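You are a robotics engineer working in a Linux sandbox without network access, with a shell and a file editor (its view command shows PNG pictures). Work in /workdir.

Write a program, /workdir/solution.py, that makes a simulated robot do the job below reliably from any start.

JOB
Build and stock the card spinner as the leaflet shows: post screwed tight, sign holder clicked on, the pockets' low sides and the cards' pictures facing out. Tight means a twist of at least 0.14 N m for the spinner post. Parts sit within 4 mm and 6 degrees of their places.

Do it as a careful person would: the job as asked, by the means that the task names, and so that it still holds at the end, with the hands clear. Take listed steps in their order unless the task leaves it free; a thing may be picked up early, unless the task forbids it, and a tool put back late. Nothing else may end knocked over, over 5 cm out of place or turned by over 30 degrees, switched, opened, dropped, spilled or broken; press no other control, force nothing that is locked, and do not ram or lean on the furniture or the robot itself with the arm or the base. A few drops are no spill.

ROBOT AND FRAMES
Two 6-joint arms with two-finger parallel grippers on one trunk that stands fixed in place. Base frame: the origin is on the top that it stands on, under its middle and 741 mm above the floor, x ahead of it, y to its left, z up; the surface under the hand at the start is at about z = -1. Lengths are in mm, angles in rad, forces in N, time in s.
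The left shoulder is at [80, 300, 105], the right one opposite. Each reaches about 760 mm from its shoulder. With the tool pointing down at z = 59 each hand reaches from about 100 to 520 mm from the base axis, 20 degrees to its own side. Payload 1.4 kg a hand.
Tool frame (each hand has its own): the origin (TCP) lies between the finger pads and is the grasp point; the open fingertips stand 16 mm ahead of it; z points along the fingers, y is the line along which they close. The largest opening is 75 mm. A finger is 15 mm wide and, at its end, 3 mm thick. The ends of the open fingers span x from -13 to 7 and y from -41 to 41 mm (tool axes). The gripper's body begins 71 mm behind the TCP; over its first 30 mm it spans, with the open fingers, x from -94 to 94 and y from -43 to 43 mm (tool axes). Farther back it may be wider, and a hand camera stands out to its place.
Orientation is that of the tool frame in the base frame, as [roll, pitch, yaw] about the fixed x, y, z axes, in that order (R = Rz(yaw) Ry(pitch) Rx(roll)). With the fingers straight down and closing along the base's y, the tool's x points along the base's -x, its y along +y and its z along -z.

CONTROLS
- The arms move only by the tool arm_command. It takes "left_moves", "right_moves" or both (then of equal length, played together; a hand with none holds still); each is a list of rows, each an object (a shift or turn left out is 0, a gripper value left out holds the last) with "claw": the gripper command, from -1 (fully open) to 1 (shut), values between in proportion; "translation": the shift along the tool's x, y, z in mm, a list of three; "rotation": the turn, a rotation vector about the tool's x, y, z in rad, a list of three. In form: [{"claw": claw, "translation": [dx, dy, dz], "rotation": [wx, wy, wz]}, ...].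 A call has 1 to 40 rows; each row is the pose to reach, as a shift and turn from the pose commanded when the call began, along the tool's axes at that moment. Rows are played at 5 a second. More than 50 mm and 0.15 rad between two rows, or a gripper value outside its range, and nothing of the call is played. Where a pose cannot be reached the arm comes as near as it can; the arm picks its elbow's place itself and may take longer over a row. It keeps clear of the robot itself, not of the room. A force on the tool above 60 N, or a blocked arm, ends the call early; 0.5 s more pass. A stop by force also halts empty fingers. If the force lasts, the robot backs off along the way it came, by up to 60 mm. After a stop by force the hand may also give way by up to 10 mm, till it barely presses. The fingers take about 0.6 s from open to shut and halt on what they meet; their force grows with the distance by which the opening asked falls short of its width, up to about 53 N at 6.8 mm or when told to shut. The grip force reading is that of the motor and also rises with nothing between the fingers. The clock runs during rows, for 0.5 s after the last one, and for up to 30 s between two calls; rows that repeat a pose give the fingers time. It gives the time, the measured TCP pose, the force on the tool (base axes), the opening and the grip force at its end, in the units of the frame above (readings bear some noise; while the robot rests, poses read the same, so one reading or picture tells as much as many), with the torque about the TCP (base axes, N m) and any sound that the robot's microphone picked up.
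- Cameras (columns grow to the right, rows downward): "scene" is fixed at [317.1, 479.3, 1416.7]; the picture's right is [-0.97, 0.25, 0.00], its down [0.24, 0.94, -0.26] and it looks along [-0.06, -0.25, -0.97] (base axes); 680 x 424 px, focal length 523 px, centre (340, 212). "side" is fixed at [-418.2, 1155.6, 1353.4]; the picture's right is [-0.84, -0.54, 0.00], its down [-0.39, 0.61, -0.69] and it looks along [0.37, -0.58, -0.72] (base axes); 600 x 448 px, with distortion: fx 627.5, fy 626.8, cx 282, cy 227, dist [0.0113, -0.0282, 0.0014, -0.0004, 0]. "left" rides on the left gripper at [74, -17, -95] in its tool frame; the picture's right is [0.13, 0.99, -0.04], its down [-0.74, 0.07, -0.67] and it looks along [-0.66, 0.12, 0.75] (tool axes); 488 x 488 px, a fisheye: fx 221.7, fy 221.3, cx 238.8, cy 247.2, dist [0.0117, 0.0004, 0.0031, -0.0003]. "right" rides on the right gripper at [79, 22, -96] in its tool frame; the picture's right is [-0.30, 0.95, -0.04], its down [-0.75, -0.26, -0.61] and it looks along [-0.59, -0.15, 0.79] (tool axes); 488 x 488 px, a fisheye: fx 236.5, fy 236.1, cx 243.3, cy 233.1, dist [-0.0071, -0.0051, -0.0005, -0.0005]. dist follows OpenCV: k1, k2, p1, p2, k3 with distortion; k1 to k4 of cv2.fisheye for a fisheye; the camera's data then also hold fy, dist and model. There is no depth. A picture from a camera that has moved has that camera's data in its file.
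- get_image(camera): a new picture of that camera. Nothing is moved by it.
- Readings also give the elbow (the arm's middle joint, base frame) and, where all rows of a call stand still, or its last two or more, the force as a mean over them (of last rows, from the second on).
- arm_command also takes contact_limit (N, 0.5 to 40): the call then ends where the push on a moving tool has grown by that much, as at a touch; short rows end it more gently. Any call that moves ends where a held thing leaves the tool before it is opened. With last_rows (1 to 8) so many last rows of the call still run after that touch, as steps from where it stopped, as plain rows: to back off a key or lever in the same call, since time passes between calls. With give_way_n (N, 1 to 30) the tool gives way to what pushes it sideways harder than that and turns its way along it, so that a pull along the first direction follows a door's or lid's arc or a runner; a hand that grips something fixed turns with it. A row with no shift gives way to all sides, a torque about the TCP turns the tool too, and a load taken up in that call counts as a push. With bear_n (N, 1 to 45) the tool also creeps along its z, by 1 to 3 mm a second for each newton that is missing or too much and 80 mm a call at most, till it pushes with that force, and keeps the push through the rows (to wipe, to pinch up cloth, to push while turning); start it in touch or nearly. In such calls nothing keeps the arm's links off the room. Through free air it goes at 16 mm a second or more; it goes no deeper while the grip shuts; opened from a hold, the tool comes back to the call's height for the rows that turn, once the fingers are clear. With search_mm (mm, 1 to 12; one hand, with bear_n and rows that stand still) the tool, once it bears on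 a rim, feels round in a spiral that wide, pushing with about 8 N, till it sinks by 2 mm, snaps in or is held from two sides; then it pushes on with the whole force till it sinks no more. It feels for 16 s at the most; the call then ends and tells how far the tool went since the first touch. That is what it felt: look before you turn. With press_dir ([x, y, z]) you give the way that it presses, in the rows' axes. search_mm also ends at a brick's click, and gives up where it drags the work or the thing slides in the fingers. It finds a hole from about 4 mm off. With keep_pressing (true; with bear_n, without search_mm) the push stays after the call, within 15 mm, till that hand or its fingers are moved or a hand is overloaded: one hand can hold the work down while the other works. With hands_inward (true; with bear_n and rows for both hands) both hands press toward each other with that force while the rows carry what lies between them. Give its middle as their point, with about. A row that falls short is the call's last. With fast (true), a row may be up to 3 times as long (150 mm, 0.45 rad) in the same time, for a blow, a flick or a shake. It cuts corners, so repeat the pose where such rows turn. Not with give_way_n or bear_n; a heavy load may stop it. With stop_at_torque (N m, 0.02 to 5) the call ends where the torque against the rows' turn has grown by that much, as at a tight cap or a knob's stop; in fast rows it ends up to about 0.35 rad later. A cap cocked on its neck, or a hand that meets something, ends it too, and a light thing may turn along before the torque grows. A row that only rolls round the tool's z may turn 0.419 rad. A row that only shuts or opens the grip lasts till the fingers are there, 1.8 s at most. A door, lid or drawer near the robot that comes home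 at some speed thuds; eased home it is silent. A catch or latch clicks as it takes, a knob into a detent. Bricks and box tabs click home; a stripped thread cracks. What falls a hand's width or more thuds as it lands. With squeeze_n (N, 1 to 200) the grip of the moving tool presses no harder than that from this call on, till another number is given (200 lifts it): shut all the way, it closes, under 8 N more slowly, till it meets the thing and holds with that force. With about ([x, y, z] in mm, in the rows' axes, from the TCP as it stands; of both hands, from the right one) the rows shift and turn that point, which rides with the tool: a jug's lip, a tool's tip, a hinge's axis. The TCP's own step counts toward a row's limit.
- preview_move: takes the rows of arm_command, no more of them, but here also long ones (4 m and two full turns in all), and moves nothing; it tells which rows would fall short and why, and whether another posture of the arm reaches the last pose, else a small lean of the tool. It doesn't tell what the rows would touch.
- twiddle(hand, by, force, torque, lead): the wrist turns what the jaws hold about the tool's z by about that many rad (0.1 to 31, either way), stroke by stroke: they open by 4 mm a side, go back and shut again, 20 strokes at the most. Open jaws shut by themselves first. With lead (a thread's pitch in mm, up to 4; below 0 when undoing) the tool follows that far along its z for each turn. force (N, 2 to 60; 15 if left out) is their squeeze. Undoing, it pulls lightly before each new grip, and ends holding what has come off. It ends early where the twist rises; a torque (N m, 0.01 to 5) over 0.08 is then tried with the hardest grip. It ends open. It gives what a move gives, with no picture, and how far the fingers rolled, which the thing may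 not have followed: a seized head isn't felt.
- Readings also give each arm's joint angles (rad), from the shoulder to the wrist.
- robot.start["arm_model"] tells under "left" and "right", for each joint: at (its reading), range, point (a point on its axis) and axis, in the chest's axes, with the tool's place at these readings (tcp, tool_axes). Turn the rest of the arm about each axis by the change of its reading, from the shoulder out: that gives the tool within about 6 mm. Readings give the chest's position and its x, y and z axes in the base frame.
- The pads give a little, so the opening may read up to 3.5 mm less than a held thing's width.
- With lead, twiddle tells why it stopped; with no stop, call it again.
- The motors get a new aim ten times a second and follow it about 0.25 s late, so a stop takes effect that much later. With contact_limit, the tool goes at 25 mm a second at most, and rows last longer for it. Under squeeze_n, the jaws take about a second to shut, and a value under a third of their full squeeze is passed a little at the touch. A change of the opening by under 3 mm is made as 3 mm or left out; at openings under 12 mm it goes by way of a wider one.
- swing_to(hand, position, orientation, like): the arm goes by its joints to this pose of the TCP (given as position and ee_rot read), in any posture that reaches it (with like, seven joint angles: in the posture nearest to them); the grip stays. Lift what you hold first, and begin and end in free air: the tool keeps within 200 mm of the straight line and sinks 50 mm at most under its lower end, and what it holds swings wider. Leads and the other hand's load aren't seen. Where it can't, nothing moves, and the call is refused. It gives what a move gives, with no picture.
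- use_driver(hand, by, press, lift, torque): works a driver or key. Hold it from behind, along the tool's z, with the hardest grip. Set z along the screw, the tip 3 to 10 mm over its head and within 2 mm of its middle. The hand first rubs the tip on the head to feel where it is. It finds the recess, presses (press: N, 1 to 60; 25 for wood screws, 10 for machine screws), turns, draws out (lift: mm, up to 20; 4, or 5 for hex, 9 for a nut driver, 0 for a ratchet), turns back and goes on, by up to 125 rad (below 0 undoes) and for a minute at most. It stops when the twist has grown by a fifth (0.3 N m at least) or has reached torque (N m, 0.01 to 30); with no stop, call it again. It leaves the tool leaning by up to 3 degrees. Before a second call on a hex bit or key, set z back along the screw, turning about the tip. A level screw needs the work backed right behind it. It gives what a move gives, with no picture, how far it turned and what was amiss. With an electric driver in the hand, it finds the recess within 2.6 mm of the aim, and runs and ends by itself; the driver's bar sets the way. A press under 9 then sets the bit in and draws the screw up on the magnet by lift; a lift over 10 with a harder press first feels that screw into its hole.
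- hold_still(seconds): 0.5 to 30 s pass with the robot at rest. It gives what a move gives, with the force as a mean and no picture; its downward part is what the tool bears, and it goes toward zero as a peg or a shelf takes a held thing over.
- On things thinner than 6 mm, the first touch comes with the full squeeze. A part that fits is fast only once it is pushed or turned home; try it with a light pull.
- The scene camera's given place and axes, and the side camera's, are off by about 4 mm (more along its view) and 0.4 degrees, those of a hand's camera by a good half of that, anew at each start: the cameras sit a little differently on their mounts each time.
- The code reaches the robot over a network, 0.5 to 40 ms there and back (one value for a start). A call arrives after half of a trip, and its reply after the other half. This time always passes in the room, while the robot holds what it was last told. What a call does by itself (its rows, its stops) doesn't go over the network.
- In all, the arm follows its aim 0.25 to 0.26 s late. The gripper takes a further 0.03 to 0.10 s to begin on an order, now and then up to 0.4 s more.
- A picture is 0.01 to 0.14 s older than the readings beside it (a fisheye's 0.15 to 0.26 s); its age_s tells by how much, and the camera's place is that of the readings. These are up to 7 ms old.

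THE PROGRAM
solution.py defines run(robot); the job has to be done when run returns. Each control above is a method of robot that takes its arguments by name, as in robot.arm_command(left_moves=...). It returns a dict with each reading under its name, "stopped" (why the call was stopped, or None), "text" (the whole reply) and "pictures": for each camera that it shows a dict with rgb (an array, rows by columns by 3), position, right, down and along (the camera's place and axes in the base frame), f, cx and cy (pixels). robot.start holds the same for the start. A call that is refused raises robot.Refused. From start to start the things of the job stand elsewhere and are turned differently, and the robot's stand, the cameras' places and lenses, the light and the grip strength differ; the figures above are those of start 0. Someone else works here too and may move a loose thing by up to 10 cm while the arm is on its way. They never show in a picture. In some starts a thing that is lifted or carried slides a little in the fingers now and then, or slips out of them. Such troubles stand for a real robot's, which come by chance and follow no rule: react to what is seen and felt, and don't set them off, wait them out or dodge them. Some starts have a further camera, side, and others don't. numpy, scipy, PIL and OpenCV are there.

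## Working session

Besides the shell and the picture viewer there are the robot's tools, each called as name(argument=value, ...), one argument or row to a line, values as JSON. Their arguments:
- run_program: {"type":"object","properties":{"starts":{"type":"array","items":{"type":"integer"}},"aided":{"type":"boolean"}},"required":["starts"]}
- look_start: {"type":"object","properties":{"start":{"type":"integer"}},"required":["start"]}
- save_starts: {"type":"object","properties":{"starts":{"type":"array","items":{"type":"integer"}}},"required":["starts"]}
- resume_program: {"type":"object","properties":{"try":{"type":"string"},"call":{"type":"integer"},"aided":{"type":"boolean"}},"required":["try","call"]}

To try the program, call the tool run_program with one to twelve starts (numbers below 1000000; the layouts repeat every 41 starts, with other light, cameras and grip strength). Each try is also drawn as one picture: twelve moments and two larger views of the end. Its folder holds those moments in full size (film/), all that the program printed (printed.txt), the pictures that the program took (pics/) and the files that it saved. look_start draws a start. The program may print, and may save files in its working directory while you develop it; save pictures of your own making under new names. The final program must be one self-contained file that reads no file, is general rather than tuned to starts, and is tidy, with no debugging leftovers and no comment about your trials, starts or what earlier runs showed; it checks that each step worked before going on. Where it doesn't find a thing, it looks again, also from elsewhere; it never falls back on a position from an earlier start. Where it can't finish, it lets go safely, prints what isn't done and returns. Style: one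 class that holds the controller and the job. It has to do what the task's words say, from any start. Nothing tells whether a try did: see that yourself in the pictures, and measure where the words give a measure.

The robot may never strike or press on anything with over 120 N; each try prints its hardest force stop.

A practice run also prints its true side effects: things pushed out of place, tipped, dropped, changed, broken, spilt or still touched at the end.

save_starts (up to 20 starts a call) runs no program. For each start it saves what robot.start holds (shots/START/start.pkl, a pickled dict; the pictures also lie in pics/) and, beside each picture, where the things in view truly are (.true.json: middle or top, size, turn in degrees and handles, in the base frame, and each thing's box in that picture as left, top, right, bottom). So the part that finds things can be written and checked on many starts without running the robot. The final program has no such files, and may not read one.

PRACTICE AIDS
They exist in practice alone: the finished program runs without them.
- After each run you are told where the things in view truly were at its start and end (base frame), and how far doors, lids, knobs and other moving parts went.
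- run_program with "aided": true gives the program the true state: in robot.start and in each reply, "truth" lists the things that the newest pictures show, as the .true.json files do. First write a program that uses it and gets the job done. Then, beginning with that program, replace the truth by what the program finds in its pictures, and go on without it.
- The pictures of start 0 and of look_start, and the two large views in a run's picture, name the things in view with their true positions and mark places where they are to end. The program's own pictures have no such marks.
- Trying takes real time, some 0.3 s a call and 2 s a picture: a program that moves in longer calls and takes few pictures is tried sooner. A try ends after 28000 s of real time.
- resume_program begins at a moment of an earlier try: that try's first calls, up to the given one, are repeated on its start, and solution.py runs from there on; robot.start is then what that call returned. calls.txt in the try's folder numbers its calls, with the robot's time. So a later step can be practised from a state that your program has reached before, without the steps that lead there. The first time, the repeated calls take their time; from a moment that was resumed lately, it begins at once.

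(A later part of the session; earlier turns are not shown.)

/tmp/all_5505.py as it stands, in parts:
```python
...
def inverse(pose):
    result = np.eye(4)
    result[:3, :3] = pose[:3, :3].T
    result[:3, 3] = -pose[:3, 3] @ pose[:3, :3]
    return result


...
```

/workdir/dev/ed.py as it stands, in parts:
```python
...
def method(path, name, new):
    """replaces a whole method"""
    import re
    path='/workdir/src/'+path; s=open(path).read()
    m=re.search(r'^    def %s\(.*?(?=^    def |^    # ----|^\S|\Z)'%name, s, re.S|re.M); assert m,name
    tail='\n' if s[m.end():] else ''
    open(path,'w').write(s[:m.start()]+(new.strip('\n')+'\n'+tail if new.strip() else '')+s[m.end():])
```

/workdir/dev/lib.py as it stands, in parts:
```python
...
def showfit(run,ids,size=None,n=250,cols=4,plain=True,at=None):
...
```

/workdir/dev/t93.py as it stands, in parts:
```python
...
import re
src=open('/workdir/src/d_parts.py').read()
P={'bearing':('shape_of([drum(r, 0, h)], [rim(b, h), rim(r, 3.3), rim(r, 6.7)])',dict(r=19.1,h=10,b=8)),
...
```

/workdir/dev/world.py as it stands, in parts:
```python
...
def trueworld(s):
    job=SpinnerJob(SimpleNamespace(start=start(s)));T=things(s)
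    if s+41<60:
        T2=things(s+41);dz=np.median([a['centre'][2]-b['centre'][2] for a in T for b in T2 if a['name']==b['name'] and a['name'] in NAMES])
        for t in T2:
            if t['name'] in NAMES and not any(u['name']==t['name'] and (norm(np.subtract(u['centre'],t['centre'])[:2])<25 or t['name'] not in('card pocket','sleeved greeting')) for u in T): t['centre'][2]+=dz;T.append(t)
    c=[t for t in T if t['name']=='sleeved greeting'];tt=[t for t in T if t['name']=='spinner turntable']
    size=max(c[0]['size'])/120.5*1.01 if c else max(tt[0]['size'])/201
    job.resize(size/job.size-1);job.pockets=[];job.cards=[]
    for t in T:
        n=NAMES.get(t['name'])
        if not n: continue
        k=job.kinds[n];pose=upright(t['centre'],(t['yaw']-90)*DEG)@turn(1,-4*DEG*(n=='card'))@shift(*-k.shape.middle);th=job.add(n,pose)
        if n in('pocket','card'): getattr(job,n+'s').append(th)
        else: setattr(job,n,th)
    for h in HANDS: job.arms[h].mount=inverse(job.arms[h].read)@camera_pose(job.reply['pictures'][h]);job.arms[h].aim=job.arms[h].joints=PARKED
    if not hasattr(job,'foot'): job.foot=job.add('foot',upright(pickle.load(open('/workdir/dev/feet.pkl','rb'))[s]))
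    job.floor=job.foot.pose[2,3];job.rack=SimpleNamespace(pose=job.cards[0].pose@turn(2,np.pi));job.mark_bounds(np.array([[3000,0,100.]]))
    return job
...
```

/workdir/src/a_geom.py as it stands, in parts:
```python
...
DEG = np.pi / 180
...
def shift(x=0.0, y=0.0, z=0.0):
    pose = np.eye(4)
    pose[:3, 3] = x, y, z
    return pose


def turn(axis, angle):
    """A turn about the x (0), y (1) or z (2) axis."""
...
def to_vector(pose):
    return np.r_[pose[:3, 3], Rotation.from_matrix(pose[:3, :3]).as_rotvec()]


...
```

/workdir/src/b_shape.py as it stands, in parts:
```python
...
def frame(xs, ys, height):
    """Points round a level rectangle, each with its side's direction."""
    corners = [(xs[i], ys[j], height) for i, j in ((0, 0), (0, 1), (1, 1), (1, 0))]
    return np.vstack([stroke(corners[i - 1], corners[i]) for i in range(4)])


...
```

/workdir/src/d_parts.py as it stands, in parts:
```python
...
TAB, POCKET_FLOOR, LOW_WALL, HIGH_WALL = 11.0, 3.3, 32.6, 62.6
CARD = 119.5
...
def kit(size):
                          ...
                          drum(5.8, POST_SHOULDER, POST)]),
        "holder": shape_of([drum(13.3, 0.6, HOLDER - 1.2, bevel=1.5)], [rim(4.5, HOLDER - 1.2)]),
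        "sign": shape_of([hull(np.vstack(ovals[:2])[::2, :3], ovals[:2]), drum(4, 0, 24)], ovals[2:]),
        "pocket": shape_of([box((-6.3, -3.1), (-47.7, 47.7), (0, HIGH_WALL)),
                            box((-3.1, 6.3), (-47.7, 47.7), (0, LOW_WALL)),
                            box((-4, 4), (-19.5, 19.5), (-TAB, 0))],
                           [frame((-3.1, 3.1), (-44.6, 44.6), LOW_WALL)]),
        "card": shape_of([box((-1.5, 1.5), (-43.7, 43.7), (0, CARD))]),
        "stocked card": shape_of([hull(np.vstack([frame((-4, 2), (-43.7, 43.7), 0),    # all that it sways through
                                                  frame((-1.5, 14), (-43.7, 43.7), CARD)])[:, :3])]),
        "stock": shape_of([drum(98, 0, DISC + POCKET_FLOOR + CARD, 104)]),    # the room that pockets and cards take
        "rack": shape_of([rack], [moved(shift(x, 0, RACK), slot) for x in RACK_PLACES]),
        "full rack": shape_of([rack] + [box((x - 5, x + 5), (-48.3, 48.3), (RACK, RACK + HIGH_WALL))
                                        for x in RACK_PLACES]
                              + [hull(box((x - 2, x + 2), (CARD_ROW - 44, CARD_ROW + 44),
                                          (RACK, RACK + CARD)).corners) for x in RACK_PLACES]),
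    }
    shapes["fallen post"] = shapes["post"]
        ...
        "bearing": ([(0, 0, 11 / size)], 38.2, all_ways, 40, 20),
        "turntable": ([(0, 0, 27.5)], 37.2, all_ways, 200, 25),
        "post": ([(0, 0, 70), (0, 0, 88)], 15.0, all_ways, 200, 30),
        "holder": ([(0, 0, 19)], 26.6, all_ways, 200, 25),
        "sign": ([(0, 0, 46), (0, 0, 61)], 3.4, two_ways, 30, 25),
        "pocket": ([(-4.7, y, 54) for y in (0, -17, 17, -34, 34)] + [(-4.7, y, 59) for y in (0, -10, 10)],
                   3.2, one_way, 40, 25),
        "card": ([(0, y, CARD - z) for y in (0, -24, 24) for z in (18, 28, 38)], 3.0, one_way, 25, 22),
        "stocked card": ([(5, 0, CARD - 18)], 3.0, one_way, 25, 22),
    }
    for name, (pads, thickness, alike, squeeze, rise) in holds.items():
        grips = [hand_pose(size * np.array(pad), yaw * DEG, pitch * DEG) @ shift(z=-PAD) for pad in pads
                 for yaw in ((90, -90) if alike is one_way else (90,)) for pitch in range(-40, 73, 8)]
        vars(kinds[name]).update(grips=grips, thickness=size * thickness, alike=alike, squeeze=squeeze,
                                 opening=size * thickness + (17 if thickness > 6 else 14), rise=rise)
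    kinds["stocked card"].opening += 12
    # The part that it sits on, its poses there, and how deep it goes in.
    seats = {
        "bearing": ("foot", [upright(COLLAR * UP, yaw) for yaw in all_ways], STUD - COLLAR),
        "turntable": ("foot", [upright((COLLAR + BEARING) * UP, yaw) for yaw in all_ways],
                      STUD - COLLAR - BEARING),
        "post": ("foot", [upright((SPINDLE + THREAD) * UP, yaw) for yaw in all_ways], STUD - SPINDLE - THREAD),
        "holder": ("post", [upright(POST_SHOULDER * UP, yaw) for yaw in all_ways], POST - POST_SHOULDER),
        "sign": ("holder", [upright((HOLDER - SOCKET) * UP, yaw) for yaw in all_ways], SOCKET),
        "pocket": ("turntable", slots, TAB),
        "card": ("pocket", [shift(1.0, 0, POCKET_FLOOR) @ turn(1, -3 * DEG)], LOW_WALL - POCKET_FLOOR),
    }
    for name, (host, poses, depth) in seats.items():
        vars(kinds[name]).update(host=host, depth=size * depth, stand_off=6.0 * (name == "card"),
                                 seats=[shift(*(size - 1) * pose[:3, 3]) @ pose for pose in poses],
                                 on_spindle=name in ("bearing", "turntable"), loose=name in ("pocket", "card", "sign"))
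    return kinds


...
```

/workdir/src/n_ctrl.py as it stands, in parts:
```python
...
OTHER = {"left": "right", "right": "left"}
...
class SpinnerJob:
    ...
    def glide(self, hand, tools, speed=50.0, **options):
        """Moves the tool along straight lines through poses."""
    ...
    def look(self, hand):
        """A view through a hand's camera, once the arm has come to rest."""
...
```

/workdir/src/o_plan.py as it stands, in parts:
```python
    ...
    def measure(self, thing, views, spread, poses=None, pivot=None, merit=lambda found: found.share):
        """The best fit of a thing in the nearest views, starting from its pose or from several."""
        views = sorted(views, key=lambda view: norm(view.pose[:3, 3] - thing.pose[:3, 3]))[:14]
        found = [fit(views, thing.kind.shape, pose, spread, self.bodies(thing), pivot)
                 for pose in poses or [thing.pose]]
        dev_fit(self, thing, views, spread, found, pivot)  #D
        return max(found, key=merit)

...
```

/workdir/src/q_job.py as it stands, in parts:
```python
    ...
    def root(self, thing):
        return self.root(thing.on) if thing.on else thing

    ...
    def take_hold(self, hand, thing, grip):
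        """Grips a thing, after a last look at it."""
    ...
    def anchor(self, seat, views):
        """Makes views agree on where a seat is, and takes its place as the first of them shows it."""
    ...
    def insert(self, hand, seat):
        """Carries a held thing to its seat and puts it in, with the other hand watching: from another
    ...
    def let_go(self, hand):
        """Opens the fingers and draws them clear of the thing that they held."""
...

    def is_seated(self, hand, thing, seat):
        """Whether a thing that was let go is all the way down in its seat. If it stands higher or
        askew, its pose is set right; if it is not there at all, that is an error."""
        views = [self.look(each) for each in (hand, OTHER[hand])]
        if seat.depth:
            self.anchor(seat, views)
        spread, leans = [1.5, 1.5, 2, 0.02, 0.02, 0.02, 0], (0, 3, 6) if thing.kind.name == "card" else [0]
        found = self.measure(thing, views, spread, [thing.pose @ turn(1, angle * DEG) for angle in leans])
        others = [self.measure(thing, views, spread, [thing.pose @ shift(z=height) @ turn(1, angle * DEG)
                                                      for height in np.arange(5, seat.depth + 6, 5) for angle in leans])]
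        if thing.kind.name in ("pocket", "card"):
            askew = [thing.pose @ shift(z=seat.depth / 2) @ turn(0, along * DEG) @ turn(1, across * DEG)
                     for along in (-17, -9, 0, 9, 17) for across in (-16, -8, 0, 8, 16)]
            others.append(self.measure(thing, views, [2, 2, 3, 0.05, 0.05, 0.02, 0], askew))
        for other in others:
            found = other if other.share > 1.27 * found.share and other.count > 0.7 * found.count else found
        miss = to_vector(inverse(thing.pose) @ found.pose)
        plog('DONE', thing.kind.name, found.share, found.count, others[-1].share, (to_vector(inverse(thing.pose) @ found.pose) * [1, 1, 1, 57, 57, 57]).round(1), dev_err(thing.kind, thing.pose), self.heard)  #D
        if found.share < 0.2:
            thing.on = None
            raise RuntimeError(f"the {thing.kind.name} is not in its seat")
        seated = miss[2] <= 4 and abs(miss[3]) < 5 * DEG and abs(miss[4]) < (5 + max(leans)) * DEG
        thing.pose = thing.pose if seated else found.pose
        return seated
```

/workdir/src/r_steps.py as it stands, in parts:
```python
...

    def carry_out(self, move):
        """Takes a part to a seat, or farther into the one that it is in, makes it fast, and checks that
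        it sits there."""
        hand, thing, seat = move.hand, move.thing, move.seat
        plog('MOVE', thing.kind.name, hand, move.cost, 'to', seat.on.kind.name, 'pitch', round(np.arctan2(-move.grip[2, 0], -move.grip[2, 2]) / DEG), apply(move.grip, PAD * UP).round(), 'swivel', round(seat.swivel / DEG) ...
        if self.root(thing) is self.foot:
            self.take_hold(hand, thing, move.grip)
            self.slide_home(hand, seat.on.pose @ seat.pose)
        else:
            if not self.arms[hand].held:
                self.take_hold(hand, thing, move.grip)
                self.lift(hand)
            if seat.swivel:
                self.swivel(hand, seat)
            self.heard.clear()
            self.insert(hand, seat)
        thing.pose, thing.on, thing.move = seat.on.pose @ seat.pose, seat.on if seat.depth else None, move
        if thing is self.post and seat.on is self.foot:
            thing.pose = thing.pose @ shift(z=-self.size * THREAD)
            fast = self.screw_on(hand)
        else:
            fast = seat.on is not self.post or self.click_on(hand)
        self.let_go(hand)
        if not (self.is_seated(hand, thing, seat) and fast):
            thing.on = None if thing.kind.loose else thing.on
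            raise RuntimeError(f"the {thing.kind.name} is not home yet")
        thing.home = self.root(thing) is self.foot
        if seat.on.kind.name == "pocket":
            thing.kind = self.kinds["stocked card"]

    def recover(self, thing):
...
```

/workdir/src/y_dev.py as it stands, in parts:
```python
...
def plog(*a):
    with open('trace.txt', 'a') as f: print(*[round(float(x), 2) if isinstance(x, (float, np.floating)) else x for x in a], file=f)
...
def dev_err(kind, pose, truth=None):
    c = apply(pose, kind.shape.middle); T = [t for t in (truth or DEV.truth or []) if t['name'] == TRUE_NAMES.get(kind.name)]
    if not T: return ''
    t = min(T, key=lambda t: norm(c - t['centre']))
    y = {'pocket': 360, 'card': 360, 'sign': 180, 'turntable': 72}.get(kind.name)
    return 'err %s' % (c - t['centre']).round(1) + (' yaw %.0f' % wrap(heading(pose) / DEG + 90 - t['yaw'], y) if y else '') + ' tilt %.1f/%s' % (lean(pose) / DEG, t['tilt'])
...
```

```bash
cd /workdir; cat > /tmp/e.py <<'E'
import sys; sys.path.insert(0,'/workdir/dev'); from ed import *
sub('d_parts.py','''frame((-4, 2), (-43.7, 43.7), 0),''','''frame((-3, 3), (-43.7, 43.7), 0),''')
sub('d_parts.py','''frame((-1.5, 14), (-43.7, 43.7), CARD)''','''frame((-6.8, 8.7), (-43.7, 43.7), CARD)''')
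sub('d_parts.py','''([(5, 0, CARD - 18)], 3.0''','''([(0.7, 0, CARD - 18)], 3.0''')
sub('d_parts.py','''[shift(1.0, 0, POCKET_FLOOR) @ turn(1, -3 * DEG)]''','''[shift(z=POCKET_FLOOR)]''')
method('q_job.py','is_seated','''    def is_seated(self, hand, thing, seat):
        """Whether a thing that was let go is all the way down in its seat. If it stands higher or askew,
        or is a card that shows its lean, its pose is set right; if it is not there at all, that is an error."""
        views, leaning = [self.look(each) for each in (hand, OTHER[hand])], thing.kind.name == "card"
        if seat.depth:
            self.anchor(seat, views)
        spread = [1.5, 1.5, 2, 0.02, 0.02, 0.02, 0]
        poses = [thing.pose @ turn(1, angle * DEG) for angle in (range(-6, 7, 3) if leaning else [0])]
        found = self.measure(thing, views, spread, poses, merit=lambda each: each.share * each.count ** 0.3)
        others = [self.measure(thing, views, spread, [shift(z=height) @ pose for pose in poses
                                                      for height in np.arange(5, seat.depth + 6, 5)])]
        if thing.kind.name in ("pocket", "card"):
            askew = [thing.pose @ shift(z=seat.depth / 2) @ turn(0, along * DEG) @ turn(1, across * DEG)
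                     for along in (-17, -9, 0, 9, 17) for across in (-16, -8, 0, 8, 16)]
            others.append(self.measure(thing, views, [2, 2, 3, 0.05, 0.05, 0.02, 0], askew))
        for other in others:
            found = other if other.share > 1.27 * found.share and other.count > 0.7 * found.count else found
        miss = to_vector(inverse(thing.pose) @ found.pose)
        plog('DONE', thing.kind.name, found.share, found.count, others[-1].share, (to_vector(inverse(thing.pose) @ found.pose) * [1, 1, 1, 57, 57, 57]).round(1), dev_err(thing.kind, thing.pose), self.heard)  #D
        if found.share < 0.2:
            thing.on = None
            raise RuntimeError(f"the {thing.kind.name} is not in its seat")
        seated = miss[2] <= 4 and abs(miss[3]) < 5 * DEG and abs(miss[4]) < (5 + 6 * leaning) * DEG
        if not seated or leaning and found.share > 0.42:
            thing.pose = found.pose
        return seated
''')
sub('r_steps.py','''    def carry_out(self, move):''','''    def set_upright(self, hand, card, seat):
        """A pocket stands loosely on its tab: if it has tipped back, it is drawn upright by its card.
        Tells whether the card is still seated."""
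        for sway in (3, 5):
            if to_vector(inverse(seat.on.pose) @ card.pose)[4] > -3.3 * DEG:
                break
            plog('RIGHT', sway)  #D
            self.take_hold(hand, card, card.move.grip)
            card.pose, grip = seat.on.pose @ seat.pose, inverse(self.arms[hand].in_hand)
            self.glide(hand, [card.pose @ turn(1, angle * DEG) @ grip for angle in (sway, sway - 2.5)], 20)
            self.let_go(hand)
            if not self.is_seated(hand, card, seat):
                return False
        card.kind, card.pose = self.kinds["stocked card"], seat.on.pose @ seat.pose
        return True

    def carry_out(self, move):''')
sub('r_steps.py','''        if not (self.is_seated(hand, thing, seat) and fast):
            thing.on = None if thing.kind.loose else thing.on
            raise RuntimeError(f"the {thing.kind.name} is not home yet")
        thing.home = self.root(thing) is self.foot
        if seat.on.kind.name == "pocket":
            thing.kind = self.kinds["stocked card"]
''','''        done = self.is_seated(hand, thing, seat) and fast
        if done and seat.on.kind.name == "pocket":
            done = self.set_upright(hand, thing, seat)
        if not done:
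            thing.on = None if thing.kind.loose else thing.on
            raise RuntimeError(f"the {thing.kind.name} is not home yet")
        thing.home = self.root(thing) is self.foot
''')
E
python3 /tmp/e.py; grep -n "resting_places" -A16 src/p_hand.py | sed -n 1,20p; dev/tt 064_start500 "." 170 | sed -n '/MOVE bearing/,$p' | head -90
```

```text
104:    def resting_places(self, thing):
105-        """Free seats away from the spinner, where a part can be left and gripped anew."""
106-        kind = thing.kind
107-        if kind.name in ("pocket", "card"):
108-            row = CARD_ROW * (kind.name == "card")
109-            places = [(self.rack, (x, row, RACK), TAB, (0, np.pi)) for x in RACK_PLACES]
110-        else:
111-            yaws = np.arange(0, 180, 30) * DEG if kind.name == "sign" else np.arange(0, 360, 90) * DEG
112-            places = [(self.board, place, 0, yaws) for place in rim(60, 0, 4)[:, :3]]
113-            places += [(self.rack, (x, 42, RACK), 0, yaws) for x in RACK_PLACES[::2]]
114-        seats = [seat_on(on, upright(self.size * np.array(place), yaw), self.size * depth)
115-                 for on, place, depth, yaws in places for yaw in yaws]
116-        return [seat for seat in seats
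117-                if all(distance_to(shape, apply(inverse(pose) @ seat.on.pose @ seat.pose, kind.shape.corners)).min() > 12
118-                       for shape, pose in self.bodies(thing, seat.on))]
119-
120-    def plan_relay(self, thing, seats, spins):
--
123:        for place in self.resting_places(thing):
124-            first = self.plan([thing], [place])
MOVE bearing left 0 to foot pitch 0 0. 0. 11. swivel 0 call 110 t 189.0
route left 1 0.53 -0.15 0.71 1.03 0.01 0.5 
 111 l follow<travel 11 195. 410.5 45.4 lag 0.1 -1.9 1.3 F 0 0 1 Tz 0.02 gap 51 0 t 221.7
fit 27 bearing 113 share 0.5 119 d 0.7 0.4 -0.5 -0. 0. 0. err -4.1 2.4 -1.8 tilt 0.0/0
fit 28 bearing 113 share 0.5 0.54 119 d -3. 0.4 -0.7 -0. 0. 0. err -3.7 2.5 -2.1 tilt 0.0/0
REFIT bearing 0.54 119 1.1
 settle -0.6 0.7 -0.9 bias 0. 0. 0.
 115 l glide<take_hold 4 197.5 412.4 28.6 lag 1.2 0. 1.1 F 0 0 0 Tz 0 gap 51 0 t 226.2
 settle -0.8 0.4 -1. -0.1 0.2 0.6 bias -0.8 0.4 -1. 
 118 l move_fingers<take_hold 4 196.1 412.9 22.9 lag 0.6 -0.1 0.4 F 0 -1 1 Tz 0 gap 32.1 36 t 230.8
 119 l glide<lift 6 195.2 412.9 39.9 lag -0.3 0.3 -2. F 0 -1 0 Tz -0.04 gap 32.1 35.9 t 232.5
LIFT bearing 0.9 -0.3 3. -0.8 0.4 -1. 
route left 2 -0.14 0.03 0.3 1.26 -0. -1.49
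 120 l follow<travel 22 314.8 219.6 103.8 lag -0. 0.5 -0. F 3 0 2 Tz -0.06 gap 32.1 36.6 t 238.4
route right 1 0.65 0.31 -0.18 0.86 0.52 -0.09
 121 r follow<travel 12 363.3 20.3 171. lag 0.3 1.1 3.5 F -2 -1 0 Tz -0.01 gap 75 0.1 t 242.1
stack 123 125 0.66 300 moved -0.1 -0.1 -0.1 -0. err -4.4 1.6 -1.3 tilt 0.0/0
 anchor left 0.65 246 0.1 -0.5 -0.5
 anchor left 0.43 95 -0. 0.2 0.1
 anchor right 0.66 300 -0. -0.5 0.4
 anchor right 0.54 124 -0.1 0.2 0.3
stack own err -4.5 1.8 -0.9 tilt 0.0/0 anchor
fit 29 bearing 123 125 share 0.44 194 d 0.3 0.2 -0.9 0. 0.8 -0. err -4.6 3. -2.5 tilt 0.9/0
fit 30 bearing 123 125 share 0.36 0.5 198 d -1.5 0.5 -0.2 0. -1. -0. err -4.6 4.2 -3.2 tilt 7.1/0
 settle 0. 0.5 -0.6 bias 0. 0. 0.
stack 128 130 0.66 295 moved 0.1 -0.8 -0.1 -0. err -4.4 1.1 -1. tilt 0.0/0
 anchor left 0.65 234 0. -1.6 -0.2
 anchor left 0.44 84 -0.1 0.1 -0. 
 anchor right 0.67 296 -0. -0.9 0.7
 anchor right 0.57 119 -0.1 0.2 0.3
stack own err -4.3 2.5 -0.8 tilt 0.0/0 anchor
fit 31 bearing 128 130 share 0.45 199 d -0.8 0.7 1. -0. -0.4 0. err -3.9 4.3 -3.3 tilt 0.2/1
fit 32 bearing 128 130 share 0.34 0.51 210 d -3.8 1.2 -4. -0. -2. 0. err -3.6 7.8 -8.2 tilt 1.8/1
SLID bearing 1.29 1.48 0.4 3.6 -4.9 1.6 -0.4 0. 
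 settle -0.3 0.3 -2.7 0.3 0.2 0.9 bias -0.3 0.3 -2.7
stack 134 136 0.65 292 moved -0. -1.6 -0.1 -0. err -4.3 1. -0.9 tilt 0.0/0
 anchor left 0.66 235 0.2 -0.6 0.2
 anchor left 0.5 81 -0.1 0.1 0. 
 anchor right 0.66 292 -0. -0.8 0.7
 anchor right 0.58 115 -0.2 0.2 0.3
stack own err -4.5 1.5 -1.1 tilt 0.0/0 anchor
fit 33 bearing 134 136 share 0.47 213 d 0.3 -0.1 0.3 0. -1. 0. err -4.6 7.1 -7.9 tilt 1.2/1
fit 34 bearing 134 136 share 0.41 0.53 201 d 1.6 -0.5 -0.3 0.1 -0.3 -0. err -5. 4.2 -2.7 tilt 7.5/1
 137 l glide<enter 2 314.7 215.4 103.1 lag 0.2 0.6 -0.6 F 0 0 -1 Tz 0.01 gap 32.1 36.1 t 258.6
 138 l glide<enter 2 314.6 215.4 102.1 lag 0. 0.5 1.4 F 0 0 -1 Tz 0 gap 32.1 36 t 259.5
 139 l glide<enter 2 314.8 215.5 99.4 lag -0.2 0.1 1.7 F 0 1 2 Tz -0.03 gap 32.1 36.4 t 260.4
 140 l glide<enter 2 315. 215.5 96.9 lag 0.1 0.8 2.2 F 0 -1 0 Tz 0.05 gap 32.1 35.9 t 261.3
 141 l glide<enter 2 313.7 215.6 92.2 lag -1.3 0.6 0.5 F 1 0 0 Tz -0.03 gap 32.1 36.5 t 262.2
 142 l glide<enter 2 314.9 215.4 90.9 lag -0.8 0.5 2.2 F 0 0 0 Tz 0 gap 32.1 36 t 263.1
 143 l glide<enter 2 315.9 215.3 88.7 lag 0.3 0.8 3. F 1 1 2 Tz -0.01 gap 32.1 36 t 264.1
 144 l glide<enter 2 314.7 215.6 85.6 lag -0.3 1.5 2.9 F -1 0 0 Tz -0.02 gap 32.1 36.4 t 265.0
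 145 l glide<enter 2 315.7 215.3 81.4 lag 0.6 0.8 1.7 F 1 0 0 Tz -0.03 gap 32.1 36 t 265.9
 146 l glide<enter 2 315.7 215.3 79.4 lag 0.6 1. 2.7 F 2 1 2 Tz 0 gap 32.1 35.6 t 266.8
PECK bearing 0.6 -0.9 0.6 -0.8 39.6 aim 39.49 mouth 46.88
 147 l glide<slide_home 4 315.7 215.3 78.6 lag 0.6 1. 8.9 F 1 1 7 Tz 0.01 gap 32.5 12.5 t 268.1
ROCK 38.76 0.57 -0.78 38.76
 148 l glide<slide_home 4 316.4 215.3 78.5 lag 0.3 -0.6 9.6 F -2 1 5 Tz 0.01 gap 32.5 12.9 t 269.5
ROCK 38.61 0.33 -1.04 38.61
 149 l glide<slide_home 6 314.9 215. 78.2 lag 1. 3. 9.4 F 0 2 7 Tz 0.02 gap 32.5 12.8 t 271.2
ROCK 38.34 0.3 -0.78 38.34
 150 l glide<slide_home 4 315.4 215.8 77.9 lag -0.4 -1.9 9.4 F 0 0 5 Tz -0.03 gap 32.5 12.8 t 272.5
ROCK 38.05 0.8 -0.82 38.05
 151 l glide<slide_home 5 316.4 214.9 77.6 lag 1.7 4.6 9.3 F -1 4 7 Tz -0.03 gap 32.3 12.2 t 274.0
ROCK 37.7 0.18 -1.09 37.7 
 152 l glide<slide_home 6 314.7 214.3 76.9 lag 0.3 1. 9. F 1 0 6 Tz 0.02 gap 32.3 11.9 t 275.7
 153 l glide<slide_home 2 314.6 214.8 75.6 lag 0.1 1.1 8.4 F 0 0 5 Tz 0.03 gap 32.2 11.3 t 276.6
 154 l glide<slide_home 2 314.6 217.1 70.2 lag -0. 3.2 4.3 F 1 2 9 Tz 0 gap 32.1 10.8 t 277.6
 155 l glide<slide_home 4 314.5 216.8 69.9 lag 0. 3.5 9.4 F 1 1 11 Tz 0.01 gap 32.1 11 t 278.9
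 156 l glide<slide_home 2 314.3 216.9 68.9 lag -0.2 3.6 8.7 F 1 2 13 Tz -0.01 gap 32.1 11.1 t 279.8
HOME 2. 0.8 29.1 9.66
 157 l let_go<carry_out 3 314.3 216. 69.5 lag -0.2 2.7 9.2 F 1 2 8 Tz -0.03 gap 32.1 11 t 280.9
 158 l let_go<carry_out 1 314.3 216.3 69.8 lag -0.1 1.2 3.4 F 2 -1 4 Tz -0.08 gap 32.1 11 t 281.6
 159 l move_fingers<let_go 4 314.1 215.8 68.9 lag -0.3 0.7 2.5 F 1 1 0 Tz 0 gap 51.1 0.1 t 283.1
 160 l glide<let_go 4 313.9 216.2 79.3 lag -0.5 0.2 -2.9 F -3 2 -2 Tz 0 gap 51.1 0 t 284.5
stack 162 164 0.52 398 moved 0. 0.1 -0. -0. err -4.4 1.6 -1.2 tilt 0.0/0
 anchor left 0.4 380 0.5 0.2 -0.6
 anchor left 0.22 222 -0.4 0.3 0.2
 anchor right 0.53 398 -0. -0.3 0.2
 anchor right 0.34 222 -0.2 -0. -0.1
stack own err -4.5 1. -0.8 tilt 0.0/0 anchor
fit 35 bearing 162 164 share 0.19 173 d 0.5 0.2 0.6 0. -0.1 -0. err -4.6 2.6 -41.7 tilt 0.1/21
fit 36 bearing 162 164 share 0.18 0.44 234 d 1. 0.9 2.5 -0.3 -0.8 0. err -5.2 3.2 -4.7 tilt 0.9/21
DONE bearing 0.44 234 0.44 1. 0.9 37.5 -0.3 -0.8 0. err -4.5 2. -42.2 tilt 0.0/21 set
MISHAP the bearing is not home yet call 164
STATE mishap164 164
 165 l move_fingers<recover 4 314.2 216.1 79.8 lag 0. 0.5 -2.4 F 0 0 -1 Tz -0.02 gap 65.1 0.1 t 289.3
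 166 r move_fingers<recover 4 363.2 20.4 171.1 lag 0.3 1.1 3.6 F -1 -1 -1 Tz 0.01 gap 75 0 t 290.6
route left 1 0.9 -0.55 -0.05 1.4 0. 0. 
 167 l follow<travel 12 164.4 454.3 313.9 lag -1.8 1.2 -1.1 F 0 2 2 Tz -0.02 gap 65.1 0 t 293.8
route right 1 0. -0.55 -0.05 1.4 0. 0. 
```

```bash
cd /workdir/dev; rm -f v.png; python3 -c "
from lib import *
showfit('064_start500',[29,31,32,33,36],size=40,n=240)
"; cd ..; dev/tt 064_start500 "MOVE|HOME|DONE|MISHAP" 170; cat src/c_fit.py | sed -n 1,110p
```

```text
MOVE bearing left 0 to foot pitch 0 0. 0. 11. swivel 0 call 110 t 189.0
HOME 2. 0.8 29.1 9.66
DONE bearing 0.44 234 0.44 1. 0.9 37.5 -0.3 -0.8 0. err -4.5 2. -42.2 tilt 0.0/21 set
MISHAP the bearing is not home yet call 164
MOVE bearing left 0 to foot pitch 0 0. 0. 11. swivel 0 call 186 t 333.6
HOME 1. 0.1 34.3 10.0
DONE bearing 0.45 108 0.45 -2.9 0.4 36.1 -0.2 -0.6 0. err -3.7 2.9 -41. tilt 0.0/19 set
MISHAP the bearing is not home yet call 213
MOVE bearing left 0 to foot pitch 0 0. 0. 11. swivel 0 call 234 t 418.2
HOME -1.7 0.2 24.9 10.0
DONE bearing 0.38 116 0.38 -2.8 -0.7 37.9 -0.2 -0.4 -0. err -3.9 3.2 -41.2 tilt 0.0/18 set
MISHAP the bearing is not home yet call 260
MOVE bearing left 0 to foot pitch 0 0. 0. 11. swivel 0 call 281 t 498.0
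HOME -0.6 -1.9 34.3 10.0
DONE bearing 0.49 109 0.49 1.5 -2.2 34.6 -0.9 -0.4 0. err -4.1 2.9 -40.1 tilt 0.0/14 set
MISHAP the bearing is not home yet call 306
MOVE bearing left 0 to foot pitch 0 0. 0. 11. swivel 0 call 327 t 574.4
HOME -2.2 -4.4 2.1 7.5
DONE bearing 0.6 121 0.6 -0.8 -2.2 36. -0.3 -0.9 -0. err -5. 1.8 -38.6 tilt 0.0/7 set
MISHAP the bearing is not home yet call 355


# ---------------------------------------------------------------------------- fitting

def pixels_of(view, points):
    return project(view.lens, apply(inverse(view.pose), points))


def sample(image, pixels):
    """The image's values at an array of pixels."""
    flat = pixels.reshape(-1, 2).astype(np.float32)
    rows = np.resize(flat, (len(flat) // 512 + 1, 512, 2))
    values = cv2.remap(image, rows, None, cv2.INTER_LINEAR)
    return values.reshape(-1, *image.shape[2:])[:len(flat)].reshape(pixels.shape[:-1] + image.shape[2:])


def prepare(view):
    """Adds to a view the tones that edges are sought in, and where it shows anything."""
    view.tones = cv2.GaussianBlur(np.log(view.rgb.astype(np.float32) + 30), (0, 0), 0.6)
    rows, columns = np.indices(view.rgb.shape[:2])
    off_centre = norm(np.dstack([columns, rows]) - view.lens.centre)
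    lit = np.percentile(off_centre[cv2.medianBlur(view.rgb, 5).max(2) > 25], 99.9) - 9
    view.shown = cv2.erode(np.float32(off_centre < lit), np.ones((7, 7)), borderValue=0)
    return view


def in_sight(view, points, bodies):
    seen = sample(view.shown, pixels_of(view, points)) > 0.5
    seen[seen] = ~hidden(points[seen], view.pose[:3, 3], view.robot + bodies)
    return seen


def distinct_edges(view, shape, pose, bodies):
    """The visible outline of a posed shape, less the creases that blur into its silhouette."""
    eye = view.pose[:3, 3]
    edges = moved(pose, outline(shape, apply(inverse(pose), eye)))
    edges = edges[in_sight(view, edges[:, :3], bodies + [(shape, pose)])]
    sights = edges[:, :3] - eye
    across = unit(np.cross(sights, edges[:, 3:]))

    def flanked(by):
        return np.all([hidden(eye + 2 * (sights + side * by * across), eye, [(shape, pose)])
                       for side in (-1, 1)], 0)

    return edges[~flanked(0.3) | flanked(2.2 * norm(sights)[:, None] / view.lens.focal[0])]


def find_edges(view, shape, pose, bodies, span):
    """The picture's strongest edges within a span (mm) across the outline of a posed shape.

    For each point of the outline it gives the point, its shift in the picture per mm that it
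    moves, and the edges' offsets (pixels) and strengths."""
    edges = distinct_edges(view, shape, pose, bodies)
    pixels = pixels_of(view, edges[:, :3])
    slopes = pixels_of(view, edges[:, None, :3] + np.eye(3)) - pixels[:, None]
    along = unit(np.einsum("ni,nij->nj", edges[:, 3:], slopes))
    across = along[:, ::-1] * [1, -1]
    slopes = np.einsum("nij,nj->ni", slopes, across)
    reach = min(3 + np.ceil(span * norm(slopes).max(initial=0)), 30)
    steps = np.arange(-reach - 1, reach + 1.1, 0.5)
    lines = pixels[:, None] + steps[:, None] * across[:, None]
    tones = sum(sample(view.tones, lines + side * along[:, None]) for side in (-1, 0, 1)) / 3
    change = tones[:, 2:] - tones[:, :-2]
    grey = change.mean(2)
    change = np.hypot(grey, 1.5 * norm(change - grey[..., None]))
    before, at, after = change[:, :-2], change[:, 1:-1], change[:, 2:]
    peaks = at * (at > before) * (at >= after) * (sample(view.shown, lines[:, 2:-2]) > 0.5)
    offsets = steps[2:-2] + np.clip(0.25 * (after - before) / (2 * at - before - after + 1e-9), -1, 1)
    strengths = peaks ** 2 / (peaks ** 2 + 0.035 ** 2)
    best = np.argsort(-strengths * (1 - 0.3 * abs(offsets) / reach), axis=1)[:, :5]
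    return (edges[:, :3], slopes, np.take_along_axis(offsets, best, 1),
            np.take_along_axis(strengths, best, 1))


def fit(views, shape, pose, spread, bodies=(), pivot=None, within=np.inf):
    """Moves a shape onto its edges in the views.

    The spread tells how far it may shift and turn, in the frame of the pivot (its own, if none is
    given), and grow; only edges within a distance of the pivot count. The result holds the pose,
    the growth, and the share of the outline that lies on edges."""
    spread, total, rng = np.maximum(spread, 1e-6), np.zeros(7), np.random.default_rng(0)
    start, bodies = pose if pivot is None else pivot, list(bodies)
    axes, local = start[:3, :3], inverse(start) @ pose
    span = 2 * (spread[:3].max() + spread[3:].max() * shape.reach / 2)
    for width in (1.0, 0.4, 0.15, 0.0, 0.0):
        found = [find_edges(view, shape, pose, bodies, width * span + abs(total[6]) * shape.reach)
                 for view in views]
        found = [np.concatenate(each) for each in zip(*found)]
        points, slopes, offsets, strengths = (each[norm(found[0] - start[:3, 3]) < within] for each in found)
        levers, slopes = (points - apply(start, total[:3])) @ axes, slopes @ axes
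        jacobian = np.hstack([slopes, np.cross(levers, slopes), (levers * slopes).sum(1)[:, None]])
        offsets = offsets - jacobian[:, 6:] * total[6]
        blur = np.maximum(0.8, 0.3 * width * norm(jacobian * spread))[:, None]
        step = np.zeros(7)
        if width:
            some = rng.permutation(len(points))[:500]
            tries = np.vstack([step, rng.normal(size=(500, 7)) * spread * width])
            misses = ((tries @ jacobian[some].T)[..., None] - offsets[some]) / blur[some]
            scores = (strengths[some] / (1 + misses ** 2)).max(2).sum(1)
            step = tries[np.argmax(scores * (1 - 0.004 * norm((total + tries) / spread) ** 2))]
        for tolerance in np.geomspace(1.3, 0.7, 6):
            misses = offsets - (jacobian @ step)[:, None]
            weights = strengths * np.exp(-0.5 * (misses / (tolerance * blur)) ** 2)
            share = weights.max(1).sum() / (len(points) + 1)
            weights *= strengths / (weights.sum(1)[:, None] + 0.15) / (2 * blur) ** 2
            normal = jacobian.T * weights.sum(1) @ jacobian + np.diag(spread ** -2)
            step = step + np.linalg.solve(normal, jacobian.T @ (weights * misses).sum(1)
                                          - (total + step) / spread ** 2)
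        total = total + step
        pose = start @ to_pose(total) @ local
```

View /workdir/dev/v.png

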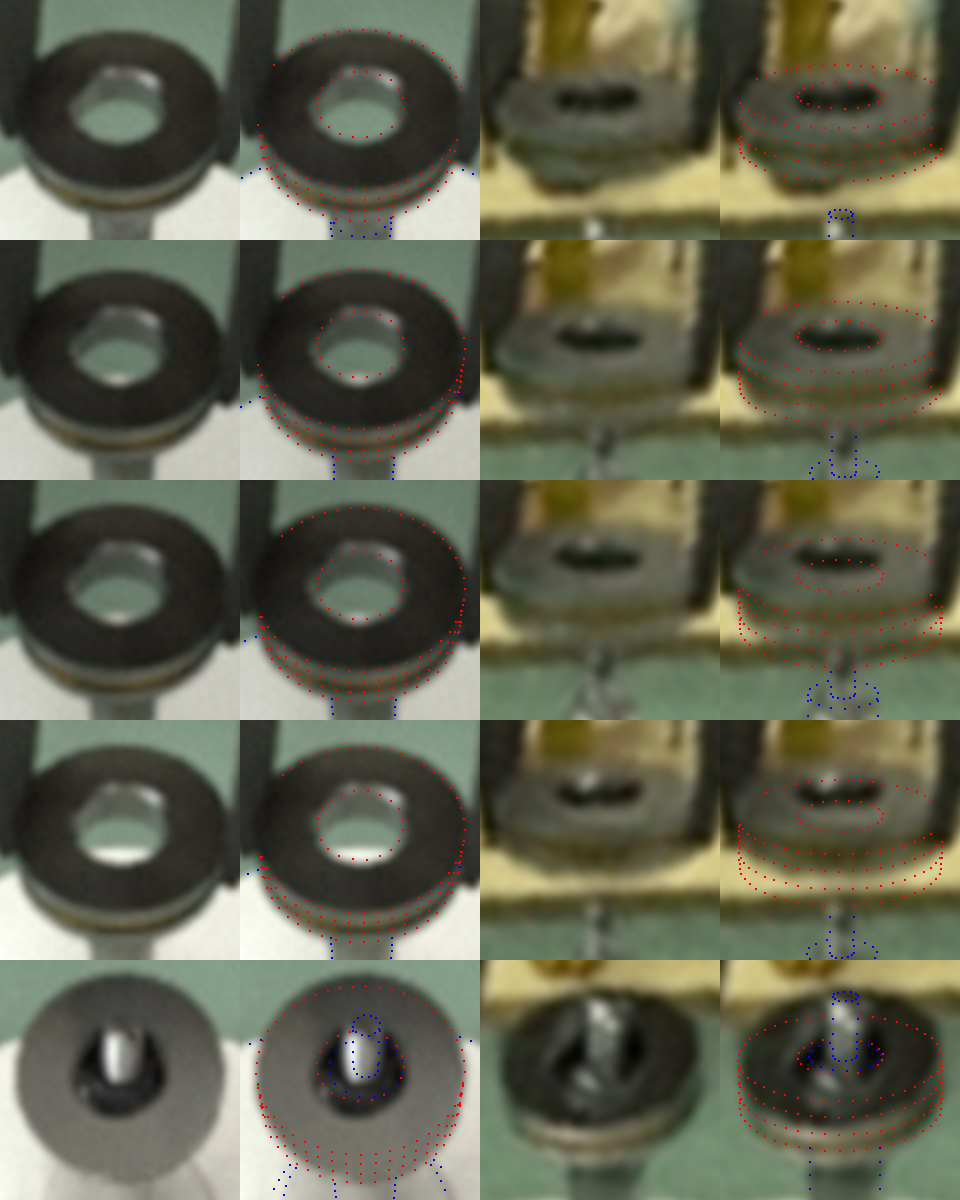

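```bash
cd /workdir; for f in runs/0[3-6]*/trace.txt; do if grep -qE "MISHAP the (bearing|turntable) (is not home|does not go)" $f; then r=$(basename $(dirname $f)); echo == $r; dev/tt $r "^(DONE|SLID|PECK) (bearing|turntable)|MISHAP" 130 | head -12; fi; done; echo; grep -h "^SLID bearing" runs/0[56]*/trace.txt | wc -l; grep "^SLID bearing" runs/0[56]*/trace.txt | cut -c1-150 | tail -22
```

```text
== 064_start496
PECK bearing -0.0 0.5 1.6 -1.4 41.7 aim 35.74 mouth 46.27
PECK bearing -0.8 0.3 2. -2.3 44.4 aim 38.74 mouth 46.27
PECK bearing 0.5 0.3 1.4 -1. 44.3 aim 38.74 mouth 46.27
PECK bearing -0.1 0.1 -1.7 1.5 42.8 aim 41.74 mouth 46.27
PECK bearing 0.2 -0.3 -4.5 3.7 46.5 aim 50.74 mouth 46.27
PECK bearing -0.2 -0.1 -0.7 1.2 42.4 aim 41.74 mouth 46.27
PECK bearing -0.5 0.2 2.6 -2. 41.2 aim 35.74 mouth 46.27
DONE bearing 0.58 211 0.58 -0.3 0.5 14.7 -0.6 -0.2 -0. err -2.4 0.2 -16.9 tilt 0.0/1 set
MISHAP the bearing is not home yet call 273
DONE bearing 0.7 84 0.58 -0.4 0.3 -1.3 -0.1 -0.1 0. err -3. 1.3 -1.5 tilt 0.0/0 set
PECK turntable 0.1 -0.7 -0.6 -0.4 30.1 aim 27.01 mouth 37.54
DONE turntable 0.78 886 0.78 0.1 -0.2 0.2 -0.2 0. -0.2 err -3.1 1. -3. yaw -0 tilt 0.0/0 set
== 064_start500
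SLID bearing 1.29 1.48 0.4 3.6 -4.9 1.6 -0.4 0. 
PECK bearing 0.6 -0.9 0.6 -0.8 39.6 aim 39.49 mouth 46.88
DONE bearing 0.44 234 0.44 1. 0.9 37.5 -0.3 -0.8 0. err -4.5 2. -42.2 tilt 0.0/21 set
MISHAP the bearing is not home yet call 164
DONE bearing 0.45 108 0.45 -2.9 0.4 36.1 -0.2 -0.6 0. err -3.7 2.9 -41. tilt 0.0/19 set
MISHAP the bearing is not home yet call 213
DONE bearing 0.38 116 0.38 -2.8 -0.7 37.9 -0.2 -0.4 -0. err -3.9 3.2 -41.2 tilt 0.0/18 set
MISHAP the bearing is not home yet call 260
DONE bearing 0.49 109 0.49 1.5 -2.2 34.6 -0.9 -0.4 0. err -4.1 2.9 -40.1 tilt 0.0/14 set
MISHAP the bearing is not home yet call 306
DONE bearing 0.6 121 0.6 -0.8 -2.2 36. -0.3 -0.9 -0. err -5. 1.8 -38.6 tilt 0.0/7 set
MISHAP the bearing is not home yet call 355

4
runs/052_start359/trace.txt:SLID bearing 1.28 1.51 [ 0.6 -2.  -3.  -7.6 -2.1  0. ]
runs/061_start472/trace.txt:SLID bearing 1.37 1.58 [ 0.2  1.1  0.5 -0.5  0.5 -0. ]
runs/062_start516/trace.txt:SLID bearing 1.36 1.58 [ 0.1  1.3 -0.7 -4.7  1.3 -0. ]
runs/064_start500/trace.txt:SLID bearing 1.29 1.48 [ 0.4  3.6 -4.9  1.6 -0.4  0. ]
```

```bash
cd /workdir; cat dev/t95.py; cat src/y_dev.py; grep -n "def loadrun" -A32 dev/lib.py
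```

```text
from lib import *
import lib
lib.plog=lambda *a:0
for run,ids in (('059_start430',(45,48,50)),('062_start501',(45,48,51))):
  X=pickle.load(open(f'/workdir/runs/{run}/log.pkl','rb'))['extra']
  rel=inverse(X[ids[0]]['pivot'])@X[ids[0]]['start']
  for i in ids:
    x=X[i];V=loadrun(run,calls=(min(x['calls']),max(x['calls'])))['views']
    job=statejob(run,'turntable1');th=job.post;k=th.kind;pads=x['pivot'];th.pose=pads@rel
    job.anchor(seat_on(job.foot,k.seats[0],k.depth),V)
    T={t['name']:t for v in V for t in v.truth}
    def merit(each):
        fingers = apply(inverse(each.pose) @ pads, np.outer((-8, 0, 7), UP))
        return each.share * each.count ** 0.2 * (distance_to(th.kind.shape, fingers).min() < 3)
    for sp in (x['spread'],[2.5,1,2.5,0.02,0.04,0.02,0]):
        t=time.time()
        slides = [shift(z=-drop) @ pads @ turn(1, angle * DEG) @ inverse(pads) @ th.pose for drop in range(-10, 51, 5) for angle in range(-48, 49, 8)]
        f=job.measure(th,V,sp,slides,pads,merit)
        e=apply(f.pose,k.shape.middle)-T['spinner post']['centre']-(apply(job.turntable.pose,job.turntable.kind.shape.middle)-T['spinner turntable']['centre'])
        print(run,i,round(f.share,2),f.count,e.round(1),round(lean(f.pose)/DEG,1),T['spinner post']['tilt'],(to_vector(inverse(pads)@f.pose@inverse(th.pose)@pads)*[1,1,1,57,57,57]).round(1),'pads in post',(inverse(f.pose)@pads)[:3,3].round(1),round(time.time()-t))


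import pickle, sys, traceback
np.set_printoptions(precision=2, suppress=True, linewidth=200)
DEV = SimpleNamespace(log=[], views=[], calls=0, truth={}, extra=[], n=0, miss=[])
def plog(*a):
    with open('trace.txt', 'a') as f: print(*[round(float(x), 2) if isinstance(x, (float, np.floating)) else x for x in a], file=f)
def dev_call(self, h, n):
    d = self.reply; a = self.arms[h]; f = sys._getframe(1); names = []
    while f and len(names) < 3:
        if f.f_code.co_name not in ('play',): names.append(f.f_code.co_name)
        f = f.f_back
    ex = [l for l in d['text'].split('\n') if not l.startswith(('left_', 'right_', 'time_s', 'chest', 'left joints', 'right joints'))]
    tag = '<'.join(names[:2])
    if tag != 'glide<settle' or ex: plog(' ', DEV.calls, h[0], tag, n, self.tool(h)[:3, 3].round(1), 'lag', (a.read[:3, 3] - forward(h, a.aim)[:3, 3]).round(1), 'F', np.round(d[h + '_force']).astype(int), 'Tz', d[h + '_torque'][2], 'gap', d[h + '_finger_gap'], d[h + '_grip_force'], 't', d['time_s'], *ex)
    DEV.log.append((tag, h, a.aim.copy(), a.joints.copy(), {k: v for k, v in d.items() if k not in ('pictures', 'truth')}))
def dev_view(self, v):
    self.situate(v); v.call = DEV.calls; v.truth = DEV.truth; DEV.views.append(SimpleNamespace(**{k: getattr(v, k) for k in ('hand', 'lens', 'mount', 'joints', 'stance', 'pose', 'call', 'truth')}))
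TRUE_NAMES = {'foot': 'spinner foot', 'bearing': 'thrust bearing', 'turntable': 'spinner turntable', 'post': 'spinner post', 'holder': 'sign holder', 'sign': 'oval sign', 'pocket': 'card pocket', 'card': 'sleeved greeting', 'stocked card': 'sleeved greeting'}
def dev_err(kind, pose, truth=None):
    c = apply(pose, kind.shape.middle); T = [t for t in (truth or DEV.truth or []) if t['name'] == TRUE_NAMES.get(kind.name)]
    if not T: return ''
    t = min(T, key=lambda t: norm(c - t['centre']))
    y = {'pocket': 360, 'card': 360, 'sign': 180, 'turntable': 72}.get(kind.name)
    return 'err %s' % (c - t['centre']).round(1) + (' yaw %.0f' % wrap(heading(pose) / DEG + 90 - t['yaw'], y) if y else '') + ' tilt %.1f/%s' % (lean(pose) / DEG, t['tilt'])
def dev_fit(self, thing, views, spread, found, pivot):
    b = max(found, key=lambda f: f.share)
    plog('fit', len(DEV.extra), thing.kind.name, [v.call for v in views] if len(views) < 5 else len(views), 'share', np.array([f.share for f in found] if len(found) < 6 else [found[0].share, b.share]), b.count, 'd', (b.change[:6] * [1, 1, 1, 57, 57, 57]).round(1), dev_err(thing.kind, b.pose, [t for v in views[:4] for t in v.truth or []]))
    DEV.extra.append(dict(name=thing.kind.name, calls=[v.call for v in views], spread=spread, pivot=pivot, start=thing.pose, pose=b.pose, size=self.size, others=[(t.kind.name, t.pose) for t in self.things if t is not thing]))
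def dev_world(job):
    T = [t for v in DEV.views[-14:] for t in v.truth or []]
    for t in job.things: plog('  world', t.kind.name, t.pose[:3, 3].round(1), round(heading(t.pose) / DEG), dev_err(t.kind, t.pose, T))
def dev_state(job, tag):
    plog('STATE', tag, DEV.calls)
    pickle.dump({k: v for k, v in vars(job).items() if k not in ('robot', 'reply')}, open('state_%s.pkl' % tag, 'wb'))
def dev_load(job, blob, calls):
    import base64, lzma; fresh = job.arms
    vars(job).update(pickle.loads(lzma.decompress(base64.b64decode(blob)))); DEV.calls = calls
    job.kinds = kit(job.size)
    for h, a in job.arms.items(): vars(a).update({**vars(fresh[h]), **vars(a)})
    job.note(job.robot.start)
    for t in job.things: t.kind = job.kinds[t.kind]; t.pose = to_pose(to_vector(t.pose)); t.home = getattr(t, 'home', job.root(t) is job.foot)
class Spy:
    def __init__(self, robot): self.r = robot; self.start = robot.start; self.Refused = robot.Refused
    def __getattr__(self, name):
        def f(**k):
            r = getattr(self.r, name)(**k); DEV.calls += 1
            if name == 'get_image': DEV.truth = r.get('truth')
            return r
        return f
def dev_save(job):
    keep = ('hand', 'lens', 'mount', 'joints', 'stance', 'pose', 'call', 'truth')
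    pickle.dump(dict(log=DEV.log, extra=DEV.extra, views=[{k: getattr(v, k) for k in keep} for v in DEV.views], err={h: a.error for h, a in job.arms.items()}), open('log.pkl', 'wb'))
def run(robot):
    job = SpinnerJob(Spy(robot))
    try: experiment(job)
    except Exception: plog(traceback.format_exc()); print(traceback.format_exc().splitlines()[-1]); dev_state(job, 'fail'); dev_save(job); [job.look(h) for h in HANDS]
    dev_save(job)
def tr(name):
    return [(t['centre'], t['yaw'], t['tilt']) for t in DEV.truth or [] if t['name'] == TRUE_NAMES[name]]
def peek(job, *names):
    job.robot.get_image(camera='side' if 'side' in job.robot.start.get('pictures', {}) else 'scene')
    plog('TRUE', *[(n, tr(n)) for n in names])
6:def loadrun(run,calls=None,prep=True):
7-    run=glob.glob(f'/workdir/runs/{run}')[0]
8-    d=pickle.load(open(run+'/log.pkl','rb'));V=[];job=d['job']=fakejob(d)
9-    F=sorted((int(f.split('/')[-1].split('_')[0]),f) for f in glob.glob(run+'/pics/*.png') if 'left' in f or 'right' in f)[-len(d['views']):]
10-    for v,(_,f) in zip(d['views'],F):
11-        if calls and not calls[0]<=v['call']<=calls[1]: continue
12-        v=SimpleNamespace(**v);v.rgb=cv2.imread(f)[...,::-1].copy()
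13-        if prep: prepare(v)
14-        v.pose0=v.pose;job.situate(v);v.tool=true_pose(v.hand,v.joints,d['err'][v.hand]);V.append(v)
15-    d['views']=V;d['by']={v.call:v for v in V}
16-    return d
17-def plane(v,o,a,b,w,h,res=0.2,step=10,T=np.eye(4),dots=True):
18-    """rectified view of the plane o + X a + Y b, Y upward in the picture"""
19-    X,Y=np.meshgrid(np.arange(w[0],w[1],res),np.arange(h[1],h[0],-res))
20-    P=np.array(o)+X[...,None]*np.array(a)+Y[...,None]*np.array(b)
21-    uv=project(v.lens,apply(inverse(v.pose)@T,P)).astype(np.float32)
22-    im=cv2.remap(v.rgb,uv[...,0],uv[...,1],cv2.INTER_LANCZOS4)
23-    if dots:
24-      for y in range(-300,300,step):
25-        for x in range(-300,300,step):
26-            cv2.circle(im,(int((x-w[0])/res),int((h[1]-y)/res)),2 if x==y==0 else 1,(255,0,0),-1)
27-        if y%(2*step)==0: cv2.putText(im,str(y),(0,int((h[1]-y)/res)+4),0,.35,(255,255,0))
28-    return im
29-def side(v,o,w,h,**k):
30-    a=unit(np.cross(np.array(o)-v.pose[:3,3],UP));return plane(v,o,a,UP,w,h,**k)
31-def zoom(v,P,size,n=300,draw=(),occ=True):
32-    """upright pinhole view toward P, size mm across, with outlines of (shape,pose) drawn"""
33-    e=v.pose[:3,3];a=unit(np.array(P)-e);r=unit(np.cross(a,UP));d=np.cross(a,r);D=norm(np.array(P)-e);res=size/n
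34-    X,Y=np.meshgrid((np.arange(n)-n/2)*res,(np.arange(n)-n/2)*res)
35-    uv=pixels_of(v,np.array(P)+X[...,None]*r+Y[...,None]*d).astype(np.float32);im=cv2.remap(v.rgb,uv[...,0],uv[...,1],cv2.INTER_LANCZOS4)
36-    for k,(s,T) in enumerate(draw):
37-        E=moved(T,outline(s,apply(inverse(T),e)))[:,:3]
38-        if occ: E=E[in_sight(v,E,list(draw))]
```

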